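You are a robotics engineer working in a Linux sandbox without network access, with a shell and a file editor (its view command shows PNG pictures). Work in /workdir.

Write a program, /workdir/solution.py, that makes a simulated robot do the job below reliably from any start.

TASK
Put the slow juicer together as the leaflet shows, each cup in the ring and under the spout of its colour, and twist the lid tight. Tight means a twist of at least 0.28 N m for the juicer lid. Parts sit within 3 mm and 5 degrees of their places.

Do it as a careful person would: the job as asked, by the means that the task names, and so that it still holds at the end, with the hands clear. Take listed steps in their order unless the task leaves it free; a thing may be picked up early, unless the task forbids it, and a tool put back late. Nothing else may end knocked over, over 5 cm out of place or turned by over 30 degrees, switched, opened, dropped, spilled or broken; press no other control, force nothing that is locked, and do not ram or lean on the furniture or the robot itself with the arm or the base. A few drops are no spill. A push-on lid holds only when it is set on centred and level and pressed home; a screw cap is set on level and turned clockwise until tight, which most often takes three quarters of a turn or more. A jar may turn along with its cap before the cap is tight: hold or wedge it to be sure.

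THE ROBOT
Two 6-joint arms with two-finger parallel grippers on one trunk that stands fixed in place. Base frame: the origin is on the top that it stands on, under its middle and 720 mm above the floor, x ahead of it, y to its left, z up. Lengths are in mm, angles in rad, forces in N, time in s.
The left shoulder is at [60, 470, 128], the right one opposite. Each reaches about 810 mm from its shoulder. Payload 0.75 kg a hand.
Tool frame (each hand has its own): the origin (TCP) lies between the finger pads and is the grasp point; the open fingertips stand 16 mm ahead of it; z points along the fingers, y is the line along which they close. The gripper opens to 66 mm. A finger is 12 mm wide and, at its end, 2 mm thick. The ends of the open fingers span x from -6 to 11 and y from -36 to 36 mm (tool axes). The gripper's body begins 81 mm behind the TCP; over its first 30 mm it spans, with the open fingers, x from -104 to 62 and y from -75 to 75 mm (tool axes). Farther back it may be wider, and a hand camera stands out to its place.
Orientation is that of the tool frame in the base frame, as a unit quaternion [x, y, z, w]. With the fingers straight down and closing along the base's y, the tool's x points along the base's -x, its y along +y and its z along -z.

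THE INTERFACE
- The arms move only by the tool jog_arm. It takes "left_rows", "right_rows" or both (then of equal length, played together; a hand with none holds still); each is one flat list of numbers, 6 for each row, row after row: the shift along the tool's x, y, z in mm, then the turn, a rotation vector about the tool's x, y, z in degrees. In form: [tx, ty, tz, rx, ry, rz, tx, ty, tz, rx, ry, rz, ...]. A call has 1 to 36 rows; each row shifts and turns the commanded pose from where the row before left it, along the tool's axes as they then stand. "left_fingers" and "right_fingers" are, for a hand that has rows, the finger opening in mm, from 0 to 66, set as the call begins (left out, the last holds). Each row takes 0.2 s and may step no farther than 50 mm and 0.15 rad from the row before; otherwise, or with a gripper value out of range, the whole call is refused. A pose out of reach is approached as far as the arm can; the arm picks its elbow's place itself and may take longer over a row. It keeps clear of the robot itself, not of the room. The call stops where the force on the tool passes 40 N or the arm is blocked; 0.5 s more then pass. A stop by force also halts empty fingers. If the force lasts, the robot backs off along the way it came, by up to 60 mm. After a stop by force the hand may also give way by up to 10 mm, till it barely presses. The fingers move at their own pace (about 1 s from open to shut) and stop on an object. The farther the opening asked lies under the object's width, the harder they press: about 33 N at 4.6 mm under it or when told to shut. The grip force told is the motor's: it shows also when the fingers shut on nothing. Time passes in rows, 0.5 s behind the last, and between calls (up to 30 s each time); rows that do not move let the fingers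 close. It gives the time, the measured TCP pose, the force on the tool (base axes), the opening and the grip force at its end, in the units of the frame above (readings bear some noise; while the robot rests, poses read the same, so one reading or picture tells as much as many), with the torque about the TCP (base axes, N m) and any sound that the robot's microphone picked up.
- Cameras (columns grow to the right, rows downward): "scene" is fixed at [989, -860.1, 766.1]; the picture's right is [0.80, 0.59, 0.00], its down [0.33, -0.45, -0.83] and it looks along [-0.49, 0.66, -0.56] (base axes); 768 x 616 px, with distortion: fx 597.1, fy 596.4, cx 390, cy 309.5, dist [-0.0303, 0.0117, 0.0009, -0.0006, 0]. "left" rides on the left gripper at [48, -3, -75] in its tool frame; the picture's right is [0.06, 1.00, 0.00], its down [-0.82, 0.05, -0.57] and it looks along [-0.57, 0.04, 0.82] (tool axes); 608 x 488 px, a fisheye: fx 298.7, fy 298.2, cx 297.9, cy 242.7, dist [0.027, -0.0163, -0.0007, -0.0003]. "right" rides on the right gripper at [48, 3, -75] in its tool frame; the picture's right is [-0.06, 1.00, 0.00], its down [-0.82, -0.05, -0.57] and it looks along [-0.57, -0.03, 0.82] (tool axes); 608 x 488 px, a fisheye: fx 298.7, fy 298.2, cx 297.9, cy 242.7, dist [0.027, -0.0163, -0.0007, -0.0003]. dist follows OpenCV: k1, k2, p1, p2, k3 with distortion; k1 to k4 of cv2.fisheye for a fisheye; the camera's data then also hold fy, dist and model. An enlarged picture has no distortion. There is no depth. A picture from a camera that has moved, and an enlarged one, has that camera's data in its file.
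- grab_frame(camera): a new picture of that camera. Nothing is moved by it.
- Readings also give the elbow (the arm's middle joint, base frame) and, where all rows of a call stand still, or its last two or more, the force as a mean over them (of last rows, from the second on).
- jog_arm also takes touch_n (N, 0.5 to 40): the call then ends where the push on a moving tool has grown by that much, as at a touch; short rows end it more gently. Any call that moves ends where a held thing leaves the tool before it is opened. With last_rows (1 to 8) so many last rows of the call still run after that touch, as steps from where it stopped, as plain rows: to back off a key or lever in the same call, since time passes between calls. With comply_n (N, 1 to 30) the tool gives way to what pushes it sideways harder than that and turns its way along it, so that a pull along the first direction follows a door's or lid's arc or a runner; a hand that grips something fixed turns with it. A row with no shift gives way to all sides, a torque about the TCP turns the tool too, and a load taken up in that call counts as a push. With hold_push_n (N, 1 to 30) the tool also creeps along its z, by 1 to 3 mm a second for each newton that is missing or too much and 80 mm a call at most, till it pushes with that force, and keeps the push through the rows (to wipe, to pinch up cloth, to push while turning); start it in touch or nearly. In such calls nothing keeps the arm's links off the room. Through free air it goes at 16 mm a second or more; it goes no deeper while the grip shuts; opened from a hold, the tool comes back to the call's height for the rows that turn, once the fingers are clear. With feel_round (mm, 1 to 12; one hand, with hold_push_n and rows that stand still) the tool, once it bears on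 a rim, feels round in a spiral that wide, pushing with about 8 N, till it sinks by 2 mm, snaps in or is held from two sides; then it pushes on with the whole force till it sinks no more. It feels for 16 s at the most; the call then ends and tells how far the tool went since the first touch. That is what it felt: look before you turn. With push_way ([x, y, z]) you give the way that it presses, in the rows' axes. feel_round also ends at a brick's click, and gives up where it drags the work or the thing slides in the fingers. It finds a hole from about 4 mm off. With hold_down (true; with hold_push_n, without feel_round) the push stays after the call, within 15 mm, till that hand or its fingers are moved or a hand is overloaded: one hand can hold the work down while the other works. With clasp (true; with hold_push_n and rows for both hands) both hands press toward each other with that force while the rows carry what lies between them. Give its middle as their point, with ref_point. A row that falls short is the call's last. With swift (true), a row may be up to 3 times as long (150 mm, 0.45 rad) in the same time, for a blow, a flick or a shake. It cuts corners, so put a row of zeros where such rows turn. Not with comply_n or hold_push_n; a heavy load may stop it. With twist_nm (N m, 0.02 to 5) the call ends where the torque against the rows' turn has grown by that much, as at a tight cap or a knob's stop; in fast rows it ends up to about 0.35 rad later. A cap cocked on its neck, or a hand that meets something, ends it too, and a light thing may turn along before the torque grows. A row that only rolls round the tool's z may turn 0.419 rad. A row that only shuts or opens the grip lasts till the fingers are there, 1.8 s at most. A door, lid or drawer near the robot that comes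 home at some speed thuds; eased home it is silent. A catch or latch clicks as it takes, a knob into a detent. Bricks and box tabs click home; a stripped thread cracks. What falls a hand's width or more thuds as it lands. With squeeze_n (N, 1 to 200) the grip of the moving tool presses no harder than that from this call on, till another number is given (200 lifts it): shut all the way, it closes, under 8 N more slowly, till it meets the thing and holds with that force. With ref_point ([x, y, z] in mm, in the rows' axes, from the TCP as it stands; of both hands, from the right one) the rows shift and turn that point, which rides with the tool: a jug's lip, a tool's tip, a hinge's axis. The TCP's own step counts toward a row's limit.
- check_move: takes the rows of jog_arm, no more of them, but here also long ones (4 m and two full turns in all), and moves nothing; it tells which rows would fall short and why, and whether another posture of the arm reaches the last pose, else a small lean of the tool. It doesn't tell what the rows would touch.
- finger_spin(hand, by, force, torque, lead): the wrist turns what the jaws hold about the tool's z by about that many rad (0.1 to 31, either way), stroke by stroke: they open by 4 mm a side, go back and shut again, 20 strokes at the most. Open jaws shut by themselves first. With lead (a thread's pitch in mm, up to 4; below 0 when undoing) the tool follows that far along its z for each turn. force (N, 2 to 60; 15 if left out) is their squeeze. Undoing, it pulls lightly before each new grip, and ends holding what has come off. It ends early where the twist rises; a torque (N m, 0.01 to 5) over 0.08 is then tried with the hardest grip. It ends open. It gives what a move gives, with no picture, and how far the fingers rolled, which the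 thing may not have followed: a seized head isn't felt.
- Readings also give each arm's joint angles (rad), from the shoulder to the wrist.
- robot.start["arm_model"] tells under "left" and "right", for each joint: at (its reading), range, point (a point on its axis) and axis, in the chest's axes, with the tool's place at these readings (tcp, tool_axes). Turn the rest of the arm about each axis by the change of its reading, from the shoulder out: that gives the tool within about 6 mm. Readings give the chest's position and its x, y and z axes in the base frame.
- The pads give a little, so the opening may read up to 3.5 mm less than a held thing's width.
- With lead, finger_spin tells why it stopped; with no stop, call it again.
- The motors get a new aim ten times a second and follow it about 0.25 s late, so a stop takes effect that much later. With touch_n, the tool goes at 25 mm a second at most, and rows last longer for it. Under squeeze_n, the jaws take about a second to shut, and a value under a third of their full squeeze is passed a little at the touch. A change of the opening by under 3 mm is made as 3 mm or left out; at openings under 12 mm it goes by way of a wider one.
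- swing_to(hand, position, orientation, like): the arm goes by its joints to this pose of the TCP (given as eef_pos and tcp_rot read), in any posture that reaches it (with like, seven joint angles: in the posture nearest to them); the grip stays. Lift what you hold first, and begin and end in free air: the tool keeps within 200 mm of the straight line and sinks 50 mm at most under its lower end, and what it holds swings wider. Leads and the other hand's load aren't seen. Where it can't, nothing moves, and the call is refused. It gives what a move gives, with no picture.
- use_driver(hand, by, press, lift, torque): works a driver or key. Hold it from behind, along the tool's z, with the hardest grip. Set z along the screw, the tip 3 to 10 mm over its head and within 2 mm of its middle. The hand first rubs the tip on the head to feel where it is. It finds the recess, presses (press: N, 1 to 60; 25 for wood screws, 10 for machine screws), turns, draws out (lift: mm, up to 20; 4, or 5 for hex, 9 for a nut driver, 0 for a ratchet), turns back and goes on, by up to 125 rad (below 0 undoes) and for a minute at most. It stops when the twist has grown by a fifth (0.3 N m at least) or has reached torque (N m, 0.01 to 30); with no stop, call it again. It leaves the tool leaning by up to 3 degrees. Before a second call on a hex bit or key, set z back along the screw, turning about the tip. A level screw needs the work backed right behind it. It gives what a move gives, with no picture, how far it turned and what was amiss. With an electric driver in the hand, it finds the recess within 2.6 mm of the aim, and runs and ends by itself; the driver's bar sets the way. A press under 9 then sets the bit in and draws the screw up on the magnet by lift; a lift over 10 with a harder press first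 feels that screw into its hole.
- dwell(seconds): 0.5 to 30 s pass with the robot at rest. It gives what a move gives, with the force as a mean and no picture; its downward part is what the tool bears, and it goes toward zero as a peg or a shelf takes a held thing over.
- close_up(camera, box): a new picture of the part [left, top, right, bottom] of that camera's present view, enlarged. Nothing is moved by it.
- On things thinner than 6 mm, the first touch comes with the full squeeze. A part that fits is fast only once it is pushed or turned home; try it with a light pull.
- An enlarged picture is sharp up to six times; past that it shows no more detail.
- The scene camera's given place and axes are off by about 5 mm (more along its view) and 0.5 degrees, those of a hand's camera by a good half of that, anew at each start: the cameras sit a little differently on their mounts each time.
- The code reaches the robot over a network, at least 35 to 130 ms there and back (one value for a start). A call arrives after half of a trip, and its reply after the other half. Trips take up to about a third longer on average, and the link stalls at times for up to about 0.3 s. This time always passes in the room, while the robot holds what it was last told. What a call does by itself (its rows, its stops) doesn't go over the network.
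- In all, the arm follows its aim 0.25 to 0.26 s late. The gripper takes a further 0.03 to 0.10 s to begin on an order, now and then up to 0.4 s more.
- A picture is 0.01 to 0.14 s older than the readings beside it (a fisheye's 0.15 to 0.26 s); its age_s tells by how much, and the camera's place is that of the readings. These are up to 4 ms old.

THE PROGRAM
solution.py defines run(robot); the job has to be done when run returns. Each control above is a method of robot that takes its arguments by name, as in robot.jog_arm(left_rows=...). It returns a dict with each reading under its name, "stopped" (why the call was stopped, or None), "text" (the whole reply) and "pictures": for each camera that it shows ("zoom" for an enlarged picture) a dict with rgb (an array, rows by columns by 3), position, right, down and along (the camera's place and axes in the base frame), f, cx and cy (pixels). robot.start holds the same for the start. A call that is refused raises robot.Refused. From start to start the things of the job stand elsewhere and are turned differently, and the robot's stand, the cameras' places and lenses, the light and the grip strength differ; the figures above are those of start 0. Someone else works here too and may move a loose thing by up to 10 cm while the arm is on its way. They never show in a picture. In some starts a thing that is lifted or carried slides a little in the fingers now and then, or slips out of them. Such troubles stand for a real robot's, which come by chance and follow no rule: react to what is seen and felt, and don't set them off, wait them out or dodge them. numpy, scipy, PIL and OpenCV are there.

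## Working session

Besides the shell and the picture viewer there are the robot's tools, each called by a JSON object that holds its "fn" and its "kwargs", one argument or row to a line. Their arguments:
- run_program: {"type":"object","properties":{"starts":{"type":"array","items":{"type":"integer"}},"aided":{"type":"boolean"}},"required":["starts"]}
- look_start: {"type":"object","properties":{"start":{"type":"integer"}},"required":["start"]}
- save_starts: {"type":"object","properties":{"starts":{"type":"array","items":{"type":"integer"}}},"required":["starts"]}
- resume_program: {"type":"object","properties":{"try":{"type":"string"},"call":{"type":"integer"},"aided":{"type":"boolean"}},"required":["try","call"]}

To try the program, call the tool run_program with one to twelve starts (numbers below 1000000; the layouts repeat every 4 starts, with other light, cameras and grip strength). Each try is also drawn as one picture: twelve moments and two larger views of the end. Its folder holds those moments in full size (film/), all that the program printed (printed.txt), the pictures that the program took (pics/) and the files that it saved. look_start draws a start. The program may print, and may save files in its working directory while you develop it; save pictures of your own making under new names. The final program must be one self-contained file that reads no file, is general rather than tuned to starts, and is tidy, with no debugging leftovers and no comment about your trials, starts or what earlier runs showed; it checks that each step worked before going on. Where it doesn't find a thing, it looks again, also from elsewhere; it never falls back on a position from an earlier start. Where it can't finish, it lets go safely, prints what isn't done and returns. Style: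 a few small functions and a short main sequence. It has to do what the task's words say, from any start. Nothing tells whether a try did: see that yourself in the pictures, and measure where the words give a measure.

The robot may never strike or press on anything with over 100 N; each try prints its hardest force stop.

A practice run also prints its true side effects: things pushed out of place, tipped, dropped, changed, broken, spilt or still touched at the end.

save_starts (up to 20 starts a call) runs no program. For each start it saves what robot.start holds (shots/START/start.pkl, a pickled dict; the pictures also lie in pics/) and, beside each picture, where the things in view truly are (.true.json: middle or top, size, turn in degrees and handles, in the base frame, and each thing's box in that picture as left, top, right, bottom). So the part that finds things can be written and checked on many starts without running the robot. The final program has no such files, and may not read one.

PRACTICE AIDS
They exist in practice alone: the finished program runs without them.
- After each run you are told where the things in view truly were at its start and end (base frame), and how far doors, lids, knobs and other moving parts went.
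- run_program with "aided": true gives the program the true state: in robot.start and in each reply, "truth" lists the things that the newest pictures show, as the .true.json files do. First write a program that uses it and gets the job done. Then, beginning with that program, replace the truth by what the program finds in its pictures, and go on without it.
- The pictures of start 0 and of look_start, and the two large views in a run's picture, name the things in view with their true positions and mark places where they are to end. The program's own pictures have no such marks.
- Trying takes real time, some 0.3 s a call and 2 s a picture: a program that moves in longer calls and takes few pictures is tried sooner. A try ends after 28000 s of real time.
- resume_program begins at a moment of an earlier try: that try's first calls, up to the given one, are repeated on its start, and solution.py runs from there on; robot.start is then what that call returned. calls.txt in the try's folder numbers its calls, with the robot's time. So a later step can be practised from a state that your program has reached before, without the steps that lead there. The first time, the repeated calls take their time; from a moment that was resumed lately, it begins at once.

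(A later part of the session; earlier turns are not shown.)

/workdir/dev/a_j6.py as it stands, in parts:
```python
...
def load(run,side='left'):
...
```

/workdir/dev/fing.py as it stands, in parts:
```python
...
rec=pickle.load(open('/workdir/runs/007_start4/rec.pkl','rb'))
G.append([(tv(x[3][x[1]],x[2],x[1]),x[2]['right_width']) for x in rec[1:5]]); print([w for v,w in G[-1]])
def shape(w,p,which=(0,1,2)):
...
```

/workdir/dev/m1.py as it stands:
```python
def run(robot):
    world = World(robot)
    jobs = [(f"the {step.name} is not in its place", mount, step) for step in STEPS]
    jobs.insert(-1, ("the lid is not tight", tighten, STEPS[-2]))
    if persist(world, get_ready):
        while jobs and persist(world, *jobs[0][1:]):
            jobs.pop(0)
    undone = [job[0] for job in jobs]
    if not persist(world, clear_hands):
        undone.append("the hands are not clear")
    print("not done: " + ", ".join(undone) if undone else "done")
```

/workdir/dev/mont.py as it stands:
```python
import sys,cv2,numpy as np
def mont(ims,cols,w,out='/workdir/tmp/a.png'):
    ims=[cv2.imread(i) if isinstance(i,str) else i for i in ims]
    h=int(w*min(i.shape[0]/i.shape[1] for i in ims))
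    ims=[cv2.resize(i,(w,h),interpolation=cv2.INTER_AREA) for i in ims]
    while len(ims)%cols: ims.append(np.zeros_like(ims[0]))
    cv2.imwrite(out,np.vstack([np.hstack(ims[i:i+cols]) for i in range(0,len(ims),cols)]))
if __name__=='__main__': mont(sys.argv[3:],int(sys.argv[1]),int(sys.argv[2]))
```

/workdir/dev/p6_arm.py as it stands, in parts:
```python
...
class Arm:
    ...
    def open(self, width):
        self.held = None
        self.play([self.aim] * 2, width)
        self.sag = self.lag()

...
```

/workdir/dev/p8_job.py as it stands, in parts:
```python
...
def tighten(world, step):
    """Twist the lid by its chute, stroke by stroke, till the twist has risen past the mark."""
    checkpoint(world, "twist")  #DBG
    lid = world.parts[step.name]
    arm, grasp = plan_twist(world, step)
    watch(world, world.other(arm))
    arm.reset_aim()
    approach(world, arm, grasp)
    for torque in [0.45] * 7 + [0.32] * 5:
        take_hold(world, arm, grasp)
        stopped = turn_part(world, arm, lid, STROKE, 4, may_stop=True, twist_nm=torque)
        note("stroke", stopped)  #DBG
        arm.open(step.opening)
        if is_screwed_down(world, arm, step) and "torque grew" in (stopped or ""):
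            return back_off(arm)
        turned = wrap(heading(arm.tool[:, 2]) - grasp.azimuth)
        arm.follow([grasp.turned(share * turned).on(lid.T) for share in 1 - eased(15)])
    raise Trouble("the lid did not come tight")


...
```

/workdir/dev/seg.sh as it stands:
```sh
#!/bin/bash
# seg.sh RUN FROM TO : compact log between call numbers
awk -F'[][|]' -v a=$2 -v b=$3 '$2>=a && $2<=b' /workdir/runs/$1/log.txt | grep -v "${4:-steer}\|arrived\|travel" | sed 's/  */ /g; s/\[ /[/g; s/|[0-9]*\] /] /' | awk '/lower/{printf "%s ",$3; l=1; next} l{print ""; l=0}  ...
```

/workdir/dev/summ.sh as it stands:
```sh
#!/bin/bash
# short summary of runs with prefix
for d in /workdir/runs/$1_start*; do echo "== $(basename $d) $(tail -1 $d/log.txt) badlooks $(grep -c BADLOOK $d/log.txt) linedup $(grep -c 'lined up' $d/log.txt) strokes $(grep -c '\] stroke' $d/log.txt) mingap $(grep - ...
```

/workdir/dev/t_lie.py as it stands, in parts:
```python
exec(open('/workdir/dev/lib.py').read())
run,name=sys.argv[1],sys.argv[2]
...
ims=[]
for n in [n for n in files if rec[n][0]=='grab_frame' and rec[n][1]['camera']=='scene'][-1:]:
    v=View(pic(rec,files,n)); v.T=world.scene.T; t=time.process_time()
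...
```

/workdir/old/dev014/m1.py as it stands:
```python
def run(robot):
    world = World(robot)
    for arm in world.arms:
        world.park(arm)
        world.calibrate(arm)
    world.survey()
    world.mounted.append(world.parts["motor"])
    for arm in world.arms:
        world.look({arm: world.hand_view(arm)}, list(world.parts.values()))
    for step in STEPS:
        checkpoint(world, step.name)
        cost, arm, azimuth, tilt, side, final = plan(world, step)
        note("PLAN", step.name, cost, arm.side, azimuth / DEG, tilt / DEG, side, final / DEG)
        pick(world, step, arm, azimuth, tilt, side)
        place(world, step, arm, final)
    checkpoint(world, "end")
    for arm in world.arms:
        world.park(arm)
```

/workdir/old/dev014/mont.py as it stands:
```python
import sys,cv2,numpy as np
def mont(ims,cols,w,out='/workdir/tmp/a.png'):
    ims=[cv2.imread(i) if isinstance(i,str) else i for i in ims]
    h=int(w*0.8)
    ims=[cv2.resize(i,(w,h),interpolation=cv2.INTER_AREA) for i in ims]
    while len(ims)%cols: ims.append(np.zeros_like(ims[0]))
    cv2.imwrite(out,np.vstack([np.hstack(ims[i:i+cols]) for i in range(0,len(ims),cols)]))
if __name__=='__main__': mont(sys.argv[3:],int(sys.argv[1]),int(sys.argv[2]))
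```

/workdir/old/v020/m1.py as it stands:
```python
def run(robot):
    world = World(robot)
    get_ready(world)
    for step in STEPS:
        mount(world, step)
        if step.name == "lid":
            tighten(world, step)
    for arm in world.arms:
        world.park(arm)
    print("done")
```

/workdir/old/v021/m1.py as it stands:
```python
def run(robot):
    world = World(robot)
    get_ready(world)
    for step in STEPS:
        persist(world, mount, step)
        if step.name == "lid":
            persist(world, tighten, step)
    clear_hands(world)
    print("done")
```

{"fn": "run_program", "kwargs": {
  "starts": [11,12,22,23,24,25],
  "aided": true
}}

```text
start 11: the program ran to its end; ended at 651 s after 463 calls; force stops 0; side effects: none; picture: runs/022_start11/film.png
truly, at the start (base frame, mm): juicer motor middle [469.0, -45.0, 87.0], turned 88.0 degrees; juice cup middle [553.0, -410.0, 56.0], turned 90.0 degrees; pulp cup middle [561.0, 362.0, 56.0], turned 81.0 degrees; juicer drum middle [415.0, -340.0, 51.0], turned 90.0 degrees; juicer strainer middle [529.0, 226.0, 46.0], turned 81.0 degrees; juicer auger middle [553.0, -280.0, 51.0], turned 90.0 degrees; juicer pusher middle [378.0, 227.0, 50.0], turned 81.0 degrees; juicer lid middle [413.0, 363.0, 51.0], turned 81.0 degrees; juicer leaflet middle [169.0, -58.0, 133.0], turned 86.0 degrees; grey draining board middle [465.0, 299.0, 4.0], turned 81.0 degrees; white draining board middle [475.0, -340.0, 4.0], turned 90.0 degrees
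truly, at the end (base frame, mm): juicer motor middle [469.0, -45.0, 87.0], turned 88.0 degrees; juice cup middle [465.0, -152.0, 60.0], turned 144.0 degrees; pulp cup middle [473.0, 62.0, 60.0], turned 58.0 degrees; juicer drum middle [470.0, -44.0, 168.0], turned 88.0 degrees; juicer strainer middle [469.0, -44.0, 167.0], turned 63.0 degrees; juicer auger middle [469.0, -45.0, 182.0], turned 88.0 degrees; juicer pusher middle [469.0, -44.0, 273.0], turned 107.0 degrees; juicer lid middle [470.0, -44.0, 241.0], turned -8.0 degrees; white draining board middle [475.0, -340.0, 4.0], turned 90.0 degrees; grey draining board middle [465.0, 299.0, 4.0], turned 81.0 degrees
trouble: the pulp cup is not where it should be
done

start 12: the program ran to its end; ended at 681 s after 492 calls; force stops 0; side effects: none; picture: runs/022_start12/film.png
truly, at the start (base frame, mm): juicer motor middle [470.0, -50.0, 87.0], turned 89.0 degrees; juice cup middle [537.0, -410.0, 56.0], turned 90.0 degrees; pulp cup middle [548.0, 354.0, 56.0], turned 99.0 degrees; juicer drum middle [399.0, -340.0, 51.0], turned 90.0 degrees; juicer strainer middle [560.0, 215.0, 46.0], turned 99.0 degrees; juicer auger middle [537.0, -280.0, 51.0], turned 90.0 degrees; juicer pusher middle [416.0, 168.0, 50.0], turned 99.0 degrees; juicer lid middle [407.0, 308.0, 51.0], turned 99.0 degrees; grey draining board middle [477.0, 264.0, 4.0], turned 99.0 degrees; white draining board middle [459.0, -340.0, 4.0], turned 90.0 degrees; juicer leaflet middle [187.0, -25.0, 133.0], turned 95.0 degrees
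truly, at the end (base frame, mm): juicer motor middle [470.0, -50.0, 87.0], turned 89.0 degrees; juice cup middle [468.0, -157.0, 60.0], turned 113.0 degrees; pulp cup middle [472.0, 57.0, 60.0], turned 48.0 degrees; juicer drum middle [470.0, -49.0, 168.0], turned 89.0 degrees; juicer strainer middle [469.0, -48.0, 167.0], turned 110.0 degrees; juicer auger middle [470.0, -50.0, 182.0], turned 89.0 degrees; juicer pusher middle [470.0, -48.0, 273.0], turned 116.0 degrees; juicer lid middle [470.0, -49.0, 241.0], turned 18.0 degrees; white draining board middle [459.0, -340.0, 4.0], turned 90.0 degrees; grey draining board middle [477.0, 264.0, 4.0], turned 99.0 degrees
trouble: the juice cup is not where it should be
trouble: stopped in row 10 (right hand): the held thing left the tool; the commanded pose is now the measured one
done

start 22: the program ran to its end; ended at 1291 s after 962 calls; force stops 0; side effects: none; picture: runs/022_start22/film.png
truly, at the start (base frame, mm): juicer motor middle [500.0, -16.0, 87.0], turned 81.0 degrees; juice cup middle [556.0, -403.0, 56.0], turned 93.0 degrees; pulp cup middle [542.0, 398.0, 56.0], turned 90.0 degrees; juicer drum middle [415.0, -340.0, 51.0], turned 93.0 degrees; juicer strainer middle [532.0, 258.0, 46.0], turned 90.0 degrees; juicer auger middle [550.0, -273.0, 51.0], turned 93.0 degrees; juicer pusher middle [382.0, 234.0, 50.0], turned 90.0 degrees; juicer lid middle [395.0, 374.0, 51.0], turned 90.0 degrees; juicer leaflet middle [164.0, -14.0, 133.0], turned 91.0 degrees; grey draining board middle [457.0, 320.0, 4.0], turned 90.0 degrees; white draining board middle [475.0, -337.0, 4.0], turned 93.0 degrees
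truly, at the end (base frame, mm): juicer motor middle [500.0, -16.0, 87.0], turned 81.0 degrees; juice cup middle [484.0, -123.0, 60.0], turned 142.0 degrees; pulp cup middle [517.0, 91.0, 60.0], turned 28.0 degrees; juicer drum middle [499.0, -16.0, 168.0], turned 80.0 degrees; juicer strainer middle [499.0, -16.0, 167.0], turned 67.0 degrees; juicer auger middle [500.0, -17.0, 182.0], turned 81.0 degrees; juicer pusher middle [499.0, -16.0, 273.0], turned 102.0 degrees; juicer lid middle [499.0, -16.0, 241.0], turned 3.0 degrees; white draining board middle [475.0, -337.0, 4.0], turned 93.0 degrees; grey draining board middle [457.0, 320.0, 4.0], turned 90.0 degrees
trouble: the lid did not come tight
trouble: the pusher is not where it should be
done

start 23: the program ran to its end; ended at 624 s after 452 calls; force stops 0; side effects: none; picture: runs/022_start23/film.png
truly, at the start (base frame, mm): juicer motor middle [469.0, -45.0, 87.0], turned 88.0 degrees; juice cup middle [553.0, -410.0, 56.0], turned 90.0 degrees; pulp cup middle [561.0, 362.0, 56.0], turned 81.0 degrees; juicer drum middle [415.0, -340.0, 51.0], turned 90.0 degrees; juicer strainer middle [529.0, 226.0, 46.0], turned 81.0 degrees; juicer auger middle [553.0, -280.0, 51.0], turned 90.0 degrees; juicer pusher middle [378.0, 227.0, 50.0], turned 81.0 degrees; juicer lid middle [413.0, 363.0, 51.0], turned 81.0 degrees; grey draining board middle [465.0, 299.0, 4.0], turned 81.0 degrees; white draining board middle [475.0, -340.0, 4.0], turned 90.0 degrees; juicer leaflet middle [169.0, -57.0, 133.0], turned 86.0 degrees
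truly, at the end (base frame, mm): juicer motor middle [469.0, -45.0, 87.0], turned 88.0 degrees; juice cup middle [466.0, -153.0, 60.0], turned 150.0 degrees; pulp cup middle [475.0, 62.0, 60.0], turned 28.0 degrees; juicer drum middle [469.0, -44.0, 168.0], turned 87.0 degrees; juicer strainer middle [469.0, -43.0, 167.0], turned 63.0 degrees; juicer auger middle [469.0, -45.0, 182.0], turned 88.0 degrees; juicer pusher middle [469.0, -43.0, 273.0], turned 110.0 degrees; juicer lid middle [469.0, -44.0, 241.0], turned -6.0 degrees; white draining board middle [475.0, -340.0, 4.0], turned 90.0 degrees; grey draining board middle [465.0, 299.0, 4.0], turned 81.0 degrees
done

start 24: the program ran to its end; ended at 644 s after 481 calls; force stops 0; side effects: none; picture: runs/022_start24/film.png
truly, at the start (base frame, mm): juicer motor middle [470.0, -50.0, 87.0], turned 89.0 degrees; juice cup middle [537.0, -410.0, 56.0], turned 90.0 degrees; pulp cup middle [548.0, 354.0, 56.0], turned 99.0 degrees; juicer drum middle [399.0, -340.0, 51.0], turned 90.0 degrees; juicer strainer middle [561.0, 214.0, 46.0], turned 99.0 degrees; juicer auger middle [537.0, -280.0, 51.0], turned 90.0 degrees; juicer pusher middle [416.0, 168.0, 50.0], turned 99.0 degrees; juicer lid middle [407.0, 308.0, 51.0], turned 99.0 degrees; grey draining board middle [477.0, 264.0, 4.0], turned 99.0 degrees; juicer leaflet middle [187.0, -25.0, 133.0], turned 95.0 degrees; white draining board middle [459.0, -340.0, 4.0], turned 90.0 degrees
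truly, at the end (base frame, mm): juicer motor middle [469.0, -50.0, 87.0], turned 90.0 degrees; juice cup middle [467.0, -158.0, 60.0], turned 155.0 degrees; pulp cup middle [469.0, 57.0, 60.0], turned 48.0 degrees; juicer drum middle [468.0, -49.0, 168.0], turned 89.0 degrees; juicer strainer middle [468.0, -49.0, 167.0], turned 69.0 degrees; juicer auger middle [469.0, -49.0, 182.0], turned 90.0 degrees; juicer pusher middle [468.0, -48.0, 273.0], turned 114.0 degrees; juicer lid middle [468.0, -49.0, 241.0], turned 6.0 degrees; white draining board middle [459.0, -340.0, 4.0], turned 90.0 degrees; grey draining board middle [477.0, 264.0, 4.0], turned 99.0 degrees
trouble: stopped in row 7 (left hand): the held thing left the tool; the commanded pose is now the measured one
done

start 25: the program ran to its end; ended at 737 s after 519 calls; force stops 0; side effects: none; picture: runs/022_start25/film.png
truly, at the start (base frame, mm): juicer motor middle [469.0, -45.0, 87.0], turned 86.0 degrees; juice cup middle [572.0, -418.0, 56.0], turned 97.0 degrees; pulp cup middle [537.0, 378.0, 56.0], turned 90.0 degrees; juicer drum middle [426.0, -366.0, 51.0], turned 97.0 degrees; juicer strainer middle [528.0, 238.0, 46.0], turned 90.0 degrees; juicer auger middle [556.0, -289.0, 51.0], turned 97.0 degrees; juicer pusher middle [378.0, 214.0, 50.0], turned 90.0 degrees; juicer lid middle [391.0, 354.0, 51.0], turned 90.0 degrees; grey draining board middle [453.0, 300.0, 4.0], turned 90.0 degrees; white draining board middle [486.0, -358.0, 4.0], turned 97.0 degrees
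truly, at the end (base frame, mm): juicer motor middle [469.0, -45.0, 87.0], turned 86.0 degrees; juice cup middle [461.0, -152.0, 60.0], turned 148.0 degrees; pulp cup middle [476.0, 61.0, 60.0], turned 37.0 degrees; juicer drum middle [468.0, -45.0, 168.0], turned 86.0 degrees; juicer strainer middle [468.0, -44.0, 167.0], turned 62.0 degrees; juicer auger middle [469.0, -45.0, 182.0], turned 86.0 degrees; juicer pusher middle [468.0, -45.0, 273.0], turned 119.0 degrees; juicer lid middle [468.0, -45.0, 241.0], turned -7.0 degrees; white draining board middle [486.0, -358.0, 4.0], turned 97.0 degrees; grey draining board middle [453.0, 300.0, 4.0], turned 90.0 degrees
trouble: the drum is not where it should be
done
```

```bash
cd /workdir; dev/summ.sh 022 150 10; ls runs/022_start22 | grep -v 'look\|state'; cat runs/022_start22/printed.txt; for r in runs/022_*; do echo $r; grep '\] stroke' $r/log.txt | cut -c1-130; done
```

```text
== 022_start11 [463|651] cpu 205.70 badlooks 6 linedup 7 strokes 2 mingap 28
[75|90] TROUBLE the pulp cup is not where it should be
== 022_start12 [492|681] cpu 182.77 badlooks 6 linedup 7 strokes 2 mingap 28
[26|34] TROUBLE the juice cup is not where it should be
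[51|70] STOPPED stopped in row 10 (right hand): the held thing left the tool; the commanded pose is now the measured one
[51|70] TROUBLE stopped in row 10 (right hand): the held thing left the tool; the commanded pose is now the measured one
== 022_start22 [962|1291] cpu 383.24 badlooks 4 linedup 10 strokes 18 mingap 28
[742|936] TROUBLE the lid did not come tight
[891|1157] TROUBLE the pusher is not where it should be
== 022_start23 [452|624] cpu 180.18 badlooks 3 linedup 7 strokes 2 mingap 28
== 022_start24 [481|644] cpu 182.42 badlooks 0 linedup 7 strokes 2 mingap 28
[183|214] STOPPED stopped in row 7 (left hand): the held thing left the tool; the commanded pose is now the measured one
[183|214] TROUBLE stopped in row 7 (left hand): the held thing left the tool; the commanded pose is now the measured one
== 022_start25 [519|737] cpu 219.53 badlooks 10 linedup 8 strokes 2 mingap 28
[147|163] TROUBLE the drum is not where it should be
calls.txt
film
film.png
log.txt
pics
printed.txt
rec.pkl
solution.py
trouble: the lid did not come tight
trouble: the pusher is not where it should be
done
runs/022_start11
[381|512] stroke None
[398|534] stroke stopped in row 18 (right hand): the torque grew by the amount asked; the commanded pose is now the measured one
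runs/022_start12
[399|526] stroke None
[416|552] stroke stopped in row 19 (right hand): the torque grew by the amount asked; the commanded pose is now the measured one
runs/022_start22
[519|644] stroke None
[536|674] stroke None
[558|701] stroke stopped in row 4 (right hand): the torque grew by the amount asked; the commanded pose is now the measured one
[580|725] stroke stopped in row 4 (right hand): the torque grew by the amount asked; the commanded pose is now the measured one
[600|749] stroke stopped in row 3 (right hand): the torque grew by the amount asked; the commanded pose is now the measured one
[619|771] stroke stopped in row 3 (right hand): the torque grew by the amount asked; the commanded pose is now the measured one
[637|792] stroke stopped in row 3 (right hand): the torque grew by the amount asked; the commanded pose is now the measured one
[659|818] stroke stopped in row 3 (right hand): the torque grew by the amount asked; the commanded pose is now the measured one
[679|841] stroke stopped in row 3 (right hand): the torque grew by the amount asked; the commanded pose is now the measured one
[698|863] stroke stopped in row 3 (right hand): the torque grew by the amount asked; the commanded pose is now the measured one
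[716|892] stroke None
[737|926] stroke None
[775|983] stroke stopped in row 4 (right hand): the torque grew by the amount asked; the commanded pose is now the measured one
[795|1006] stroke stopped in row 3 (right hand): the torque grew by the amount asked; the commanded pose is now the measured one
[815|1036] stroke None
[832|1069] stroke None
[856|1110] stroke None
[873|1132] stroke stopped in row 4 (right hand): the torque grew by the amount asked; the commanded pose is now the measured one
runs/022_start23
[366|474] stroke None
[380|494] stroke stopped in row 19 (right hand): the torque grew by the amount asked; the commanded pose is now the measured one
runs/022_start24
[398|507] stroke None
[415|532] stroke stopped in row 24 (right hand): the torque grew by the amount asked; the commanded pose is now the measured one
runs/022_start25
[420|533] stroke None
[430|553] stroke stopped in row 19 (right hand): the torque grew by the amount asked; the commanded pose is now the measured one
```

```bash
cd /workdir; dev/seg.sh 022_start22 480 900 | grep -v 'look lid [0-9.]* s:[0-9/,]*|[lr]:[0-9/,]* \[' | grep 'OFF\|stroke\|TROUBLE\|lower\|^[0-9]\|CHECK' | cut -c1-80 | awk '{printf "%s; ",$0} NR%3==0{print ""}' | head -40; python3 - <<'E'
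exec(open('dev/lib.py').read())
rec=pickle.load(open(f'runs/022_start22/rec.pkl','rb'))
tr={};prev=None
for n,(k,a,o) in enumerate(rec):
    for t in o.get('truth') or []: tr[t['name'].replace('juicer ','')]=t
    if 490<=n<=900 and k=='grab_frame':
        A,M=tr['lid'],tr['drum']
        s=f"lid z {A['foot_top_z'][0]:.0f} y {A['yaw']:.0f} t {A['tilt']} | drum {M['foot_top_z'][0]:.0f} y {M['yaw']:.0f} t {M['tilt']}"
        if s!=prev: print(n,s,end=' ;; ')
        prev=s
print()
for n,(k,a,o) in enumerate(rec):
    if 'twist_nm' in a: print(n,a['twist_nm'],o['right_ft_torque'],o['right_width'],o['right_grasp_force'],o['right_contact_force'],bool(o['stopped']))
E
```

```text
6.50 6.36 6.44 2.62 1.65 1.78 0.96 ; [489] OFF lid [0.4 0.7 2.3] [-0.3 0.3]; [495] OFF lid [1.9 -0.8 0.1] [-1.9 0.4]; 
[495] CHECKPOINT twist 495; [519] stroke None; [523] OFF lid [2.3 -3.5 0. ] [-2.3 0. ]; 
[536] stroke None; [540] OFF lid [2.6 -4.9 0. ] [-2.6 -0.3]; [558] stroke stopped in row 4 (right hand): the torque grew by the amount asked;; 
[562] OFF lid [2.5 -4.8 0. ] [-2.5 0.2]; [580] stroke stopped in row 4 (right hand): the torque grew by the amount asked;; [584] OFF lid [2.5 -4.8 0.1] [-2.5 0. ]; 
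[600] stroke stopped in row 3 (right hand): the torque grew by the amount asked;; [604] OFF lid [2.5 -4.8 0.1] [-2.5 0.2]; [619] stroke stopped in row 3 (right hand): the torque grew by the amount asked;; 
[623] OFF lid [2.5 -4.8 0.1] [-2.5 0.2]; [637] stroke stopped in row 3 (right hand): the torque grew by the amount asked;; [641] OFF lid [2.5 -4.8 0.1] [-2.5 0.4]; 
[659] stroke stopped in row 3 (right hand): the torque grew by the amount asked;; [663] OFF lid [2.4 -4.8 0.1] [-2.4 0. ]; [679] stroke stopped in row 3 (right hand): the torque grew by the amount asked;; 
[683] OFF lid [2.6 -4.8 0.1] [-2.6 0. ]; [698] stroke stopped in row 3 (right hand): the torque grew by the amount asked;; [702] OFF lid [2.5 -4.8 0.1] [-2.5 0.2]; 
[716] stroke None; [720] OFF lid [1.9 -5. 0. ] [-1.9 -0.4]; [737] stroke None; 
[741] OFF lid [2.2 -5. 0. ] [-2.2 -0. ]; [742] TROUBLE the lid did not come tight; [742] CHECKPOINT trouble 742; 
[751] CHECKPOINT twist 751; [775] stroke stopped in row 4 (right hand): the torque grew by the amount asked;; [779] OFF lid [2.3 -4.9 0.1] [-2.2 -0.2]; 
[795] stroke stopped in row 3 (right hand): the torque grew by the amount asked;; [799] OFF lid [2.4 -4.9 0.1] [-2.4 -0.2]; [815] stroke None; 
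[819] OFF lid [1.4 -5.1 0. ] [-1.4 0.2]; [832] stroke None; [836] OFF lid [2.5 -4.9 0. ] [-2.4 -0.7]; 
[856] stroke None; [860] OFF lid [2.2 -5. 0. ] [-2.1 0.4]; [873] stroke stopped in row 4 (right hand): the torque grew by the amount asked;; 
[877] OFF lid [2. -5. 0.1] [-1.8 0.9]; [878] CHECKPOINT pusher 878; [891] TROUBLE the pusher is not where it should be; 
[891] CHECKPOINT trouble 891; [897] CHECKPOINT pusher 897; 495 lid z 202 y 92 t 0 | drum 125 y 80 t 0 ;; 523 lid z 200 y 33 t 0 | drum 125 y 80 t 0 ;; 540 lid z 198 y 3 t 0 | drum 125 y 80 t 0 ;; 562 lid z 198 y 2 t 0 | drum 125 y 79 t 0 ;; 584 lid z 198 y 3 t 0 | drum 125 y 81 t 0 ;; 604 lid z 198 y 2 t 0 | drum 125 y 80 t 0 ;; 623 lid z 198 y 3 t 0 | drum 125 y 80 t 0 ;; 641 lid z 198 y 2 t 0 | drum 125 y 79 t 0 ;; 663 lid z 198 y 3 t 0 | drum 125 y 80 t 0 ;; 683 lid z 198 y 3 t 0 | drum 125 y 81 t 0 ;; 702 lid z 198 y 2 t 0 | drum 125 y 79 t 0 ;; 720 lid z 198 y 3 t 0 | drum 125 y 81 t 0 ;; 779 lid z 198 y 3 t 0 | drum 125 y 80 t 0 ;; 819 lid z 198 y 4 t 0 | drum 125 y 81 t 0 ;; 836 lid z 198 y 3 t 0 | drum 125 y 81 t 0 ;; 877 lid z 198 y 2 t 0 | drum 125 y 80 t 0 ;; 
519 0.45 [0.15, -0.01, 0.11] 47.9 26.8 [-4.9, -7.5, -0.3] False
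536 0.45 [-0.02, -0.09, 0.63] 44.9 24.6 [1.2, -4.4, 1.5] False
558 0.45 [0.08, -0.17, -0.02] 47.9 27.0 [-3.6, -2.1, -3.0] True
580 0.45 [0.01, -0.22, -0.26] 47.6 26.9 [-4.9, -2.5, 0.3] True
600 0.45 [0.02, -0.26, -0.18] 47.6 27.1 [-5.7, -2.1, -3.3] True
619 0.45 [0.02, -0.2, -0.15] 47.6 27.2 [-4.8, -2.5, -2.6] True
637 0.45 [0.03, -0.24, -0.1] 47.6 26.8 [-4.7, -2.3, -3.5] True
659 0.32 [-0.06, -0.34, -0.24] 47.3 26.4 [-4.0, -3.5, -3.9] True
679 0.32 [-0.03, -0.19, -0.26] 47.6 27.0 [-4.8, -2.2, -0.2] True
698 0.32 [0.02, -0.24, -0.21] 47.6 27.6 [-4.4, -2.7, -3.7] True
716 0.32 [-0.01, 0.07, 0.58] 42.8 24.9 [0.5, -4.3, 3.3] False
737 0.32 [-0.03, 0.09, 0.53] 42.5 25.1 [0.4, -3.0, 3.6] False
775 0.45 [0.0, -0.25, -0.21] 47.6 27.4 [-5.2, -2.2, -3.2] True
795 0.45 [0.04, -0.19, -0.12] 47.3 27.0 [-4.3, -3.0, -3.4] True
815 0.45 [-0.18, 0.07, 0.5] 42.5 25.5 [1.3, -2.7, 2.5] False
832 0.45 [-0.04, 0.05, 0.6] 42.5 24.5 [0.9, -5.0, 1.8] False
856 0.45 [0.01, -0.01, 0.54] 42.5 24.9 [0.0, -4.6, 0.0] False
873 0.45 [-0.03, -0.24, -0.24] 47.9 26.8 [-4.6, -2.9, -3.0] True
```

```bash
cd /workdir; python3 - <<'E'
import pickle,glob
for run in sorted(glob.glob('runs/02[0-2]_start*')):
    rec=pickle.load(open(f'{run}/rec.pkl','rb'))
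    out=[]
    for n,(k,a,o) in enumerate(rec):
        if 'twist_nm' in a:
            s='right' if 'right_rows' in a else 'left'
            out.append(f"{s[0]} tq {o[s+'_ft_torque'][2]} w {o[s+'_width']} g {o[s+'_grasp_force']} {'STOP '+o['stopped'].split()[3] if o['stopped'] else ''}")
    if out: print(run[5:],' | '.join(out[:3]))
E
dev/seg.sh 022_start22 380 497 | cut -c1-200 | grep -v "look lid [0-9.]* s:[0-9/,]*|[lr]:[0-9/,]* \[" | sed 's/\[[0-9. ]*\] \[[0-9. ]*\] \[[0-9. ]*\] \[[0-9. ]*\] \[[0-9. ]*\] est/est/' | head -70
```

```text
020_start0 r tq 0.13 w 48.1 g 32.5  | r tq 0.0 w 47.8 g 33.0 STOP 16
020_start3 r tq 0.1 w 47.6 g 32.8  | r tq -0.08 w 48.1 g 33.1 STOP 18
020_start7 r tq 0.14 w 47.2 g 25.7  | r tq -0.15 w 47.4 g 24.6 STOP 20
021_start2 r tq 0.1 w 47.7 g 32.1  | r tq -0.38 w 46.7 g 31.7 STOP 19
021_start21 r tq 0.13 w 47.1 g 32.4  | r tq -0.16 w 47.1 g 31.3 STOP 21
021_start7 r tq 0.12 w 47.4 g 25.5  | r tq -0.05 w 47.2 g 25.7 STOP 18
022_start11 r tq 0.12 w 47.3 g 33.3  | r tq -0.1 w 47.1 g 32.6 STOP 18
022_start12 r tq 0.15 w 47.5 g 20.9  | r tq -0.17 w 47.3 g 21.2 STOP 19
022_start22 r tq 0.11 w 47.9 g 26.8  | r tq 0.63 w 44.9 g 24.6  | r tq -0.02 w 47.9 g 27.0 STOP 4
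022_start23 r tq 0.09 w 48.0 g 31.8  | r tq -0.23 w 47.2 g 31.6 STOP 19
022_start24 r tq 0.12 w 47.2 g 32.6  | r tq -0.14 w 47.2 g 29.8 STOP 24
022_start25 r tq 0.13 w 47.7 g 24.1  | r tq -0.15 w 47.7 g 24.5 STOP 19
[384] CHECKPOINT lined up auger 384
42.95 36.36 34.58 33.53 29.91 29.07 29.05 28.98 29.04 
[395] look auger 70.0 s:72/80,72,72,92|l:73/87,85,69,82,97|r:57/89,82 est [0.2 -0.1 166.9 0.6] TRUE [1. 0. 168. 0.]
[395] look auger 70.6 s:74/79,72,73,92|l:73/87,85,68,81,97|r:60/90,82 est [0.2 -0.1 166.9 0.6] TRUE [1. 0. 168. 0.]
[395] OFF auger [0.3 27.9 0.6] [-0.3 -0.1]
28.84 
[400] look auger 70.3 s:61/80,72,73,90|l:72/87,86,71,85,99|r:58/86,85 est [0.2 0.5 166.7 0.3] TRUE [0. 0. 167. 1.]
[400] look auger 69.9 s:61/79,71,72,90|l:72/87,86,71,84,99|r:58/84,87 est [0.2 0.4 166.7 0.4] TRUE [0. 0. 167. 1.]
[400] OFF auger [0.3 27.7 0.3] [0.2 0.2]
28.38 
[405] look auger 71.4 s:64/79,72,74,91|l:74/87,86,71,84,99|r:58/90,83 est [0.3 -0. 166.4 0.2] TRUE [1. 0. 167. 0.]
[405] look auger 71.4 s:62/78,72,73,91|l:73/86,86,71,84,99|r:59/91,86 est [0.3 -0.1 166.4 0.3] TRUE [1. 0. 167. 0.]
[405] OFF auger [0.1 27.4 0.2] [0.1 -0. ]
26.15 24.57 21.63 17.23 13.10 12.51 
[415] look auger 72.1 s:69/78,78,70,89|l:78/84,88,72,86,96|r:64/78,76 est [-0.4 -0.4 150.5 1.3] TRUE [0. -1. 151. 1.]
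[415] look auger 71.8 s:67/79,78,70,89|l:77/84,87,72,87,96|r:66/78,74 est [-0.5 -0.4 150.5 1.3] TRUE [0. -1. 151. 1.]
[415] OFF auger [0.3 11.5 1.3] [0.3 0.2]
12.40 12.70 
[420] look auger 70.4 s:68/74,77,68,93|l:77/85,88,71,91,93|r:59/73,78 est [-1.2 -0.6 150.4 2.3] TRUE [-1. -1. 149. 2.]
[420] look auger 69.9 s:64/75,77,68,93|l:77/85,88,71,91,93|r:58/73,78 est [-1.2 -0.6 150.4 2.3] TRUE [-1. -1. 149. 2.]
[420] OFF auger [0.4 11.4 2.3] [0.3 0.2]
12.17 
[424] look auger 71.8 s:69/75,77,70,93|l:78/86,88,72,84,99|r:65/73,77 est [-1.6 -0.9 150.2 3.3] TRUE [-1. -1. 148. 3.]
[424] look auger 71.7 s:73/75,76,70,93|l:78/86,88,71,84,96|r:65/74,77 est [-1.6 -0.9 150.2 3.3] TRUE [-1. -1. 148. 3.]
[424] OFF auger [0.6 11.2 3.3] [0.5 0.4]
12.14 
[428] look auger 71.2 s:71/78,76,70,91|l:78/86,88,70,88,99|r:60/67,78 est [-1.7 -1. 150.2 3.3] TRUE [-2. -1. 148. 3.]
[428] look auger 71.9 s:71/78,76,71,91|l:80/86,88,70,88,99|r:63/67,78 est [-1.6 -1. 150.2 3.3] TRUE [-2. -1. 148. 3.]
[428] OFF auger [0.5 11.2 3.3] [0.4 0.3]
13.34 0.90 0.25 0.51 0.57 0.51 
[437] look auger 70.1 s:70/77,77,71,91|l:79/82,89,71,85,92|r:66/71,81 est [0.7 0.3 138.2 1.5] TRUE [1. 0. 138. 2.]
[437] look auger 70.4 s:69/77,77,70,90|l:80/83,89,71,85,92|r:70/70,81 est [0.7 0.3 138.2 1.5] TRUE [1. 0. 138. 2.]
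[437] OFF auger [0.4 -0.8 1.5] [-0.3 -0.3]
[443] look auger 81.4 s:72/76,82,73,92|l:81/85,89,73,84,92|r:76/36,71,74,55 est [-0.3 -0.2 137.8 0. ] TRUE [0. 0. 139. 0.]
[443] OFF auger [0.4 -1.2 0. ] [-0.3 -0.3]
[443] CHECKPOINT lid 443
[444] look lid 0.0 s:90/ est [-106.2 387.6 9.2 0. ] TRUE [-105. 390. 8. 0.]
[444] PLAN lid 0.96 left -66.91 -68.57 70.00 1
[448] look drum 31.4 r:68/73,73,77,55,69,53 [1.1 0.3] est [1.2 -0.1 123.8 0. ] TRUE [1. 0. 125. 0.]
[461] grasp miss [0.5 -0.2 -0.3 0.3 -0.6 -0. ]
[462] width 47.30
[470] look lid 70.4 s:87/69,82,76,92,76|r:67/73,69,77,65,64|l:63/91 est [-4.4 1.4 252.4 1.9] TRUE [-4. 1. 251. 2.]
[470] look lid 69.8 s:86/68,81,76,92,73|r:68/72,68,79,63,64|l:62/88 est [-4.4 1.5 252.3 1.8] TRUE [-4. 1. 251. 2.]
[470] OFF lid [5. 50.6 1.9] [-4.4 2.4]
[476] look lid 65.5 s:84/66,69,68,94,55|r:71/64,64,56,56,62|l:64/89,72,76 est [-1.6 -0.1 214.2 1.8] TRUE [-2. 0. 213. 2.]
[476] look lid 64.7 s:84/64,69,69,96,54|r:71/65,64,55,56,60|l:61/89,73,76 est [-1.6 -0.1 214.1 1.8] TRUE [-2. 0. 213. 2.]
[476] OFF lid [1.6 12.4 1.8] [-1.6 0.5]
[476] CHECKPOINT lined up lid 476
12.39 12.98 10.77 8.06 6.50 6.36 6.44 2.62 1.65 1.78 0.96 
[489] look lid 54.8 s:82/63,64,63,94,42|r:70/64,62,55,59,44|l:65/70,53,65 est [-0.5 2.1 202.5 2.3] TRUE [0. 2. 200. 2.]
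[489] look lid 56.4 s:82/66,63,64,94,47|r:72/64,61,54,61,45|l:64/70,55,68 est [-0.5 2.1 202.4 2.3] TRUE [0. 2. 200. 2.]
[489] look lid 55.6 s:81/65,64,63,94,43|r:72/64,62,57,56,44|l:64/72,53,65 est [-0.5 2.1 202.5 2.3] TRUE [0. 2. 200. 2.]
[489] look lid 56.6 s:84/66,63,64,94,45|r:69/64,62,54,61,45|l:65/71,55,69 est [-0.5 2.1 202.5 2.3] TRUE [0. 2. 200. 2.]
[489] OFF lid [0.4 0.7 2.3] [-0.3 0.3]
[495] look lid 47.4 s:85/64,63,35,92,40|r:71/61,57,30,53,59|l:65/65,45,79 est [-0.5 0.7 200.9 0.1] TRUE [0. 0. 202. 0.]
[495] look lid 47.4 s:85/65,59,35,92,47|r:72/62,55,34,50,55|l:66/67,41,79 est [-0.5 0.7 200.8 0. ] TRUE [0. 0. 202. 0.]
[495] OFF lid [1.9 -0.8 0.1] [-1.9 0.4]
[495] CHECKPOINT twist 495
```

```bash
cd /workdir; wc -l dev/p*.py dev/m1.py; cat dev/build.sh
```

```text
   81 dev/p1_geo.py
  112 dev/p2_shape.py
   91 dev/p3_parts.py
  208 dev/p4_fit.py
   74 dev/p5_find.py
  249 dev/p6_arm.py
  272 dev/p7_world.py
  452 dev/p8_job.py
   14 dev/plot.py
   11 dev/m1.py
 1564 total
#!/bin/bash
# build.sh MAIN [final]
cd /workdir/dev
if [ "$2" = final ]; then cat p[1-8]*.py $1 | grep -v '#DBG' > ../solution.py; else cat p[1-8]*.py $1 dbg.py > ../solution.py; fi
python3 -m py_compile ../solution.py && wc -l ../solution.py
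```

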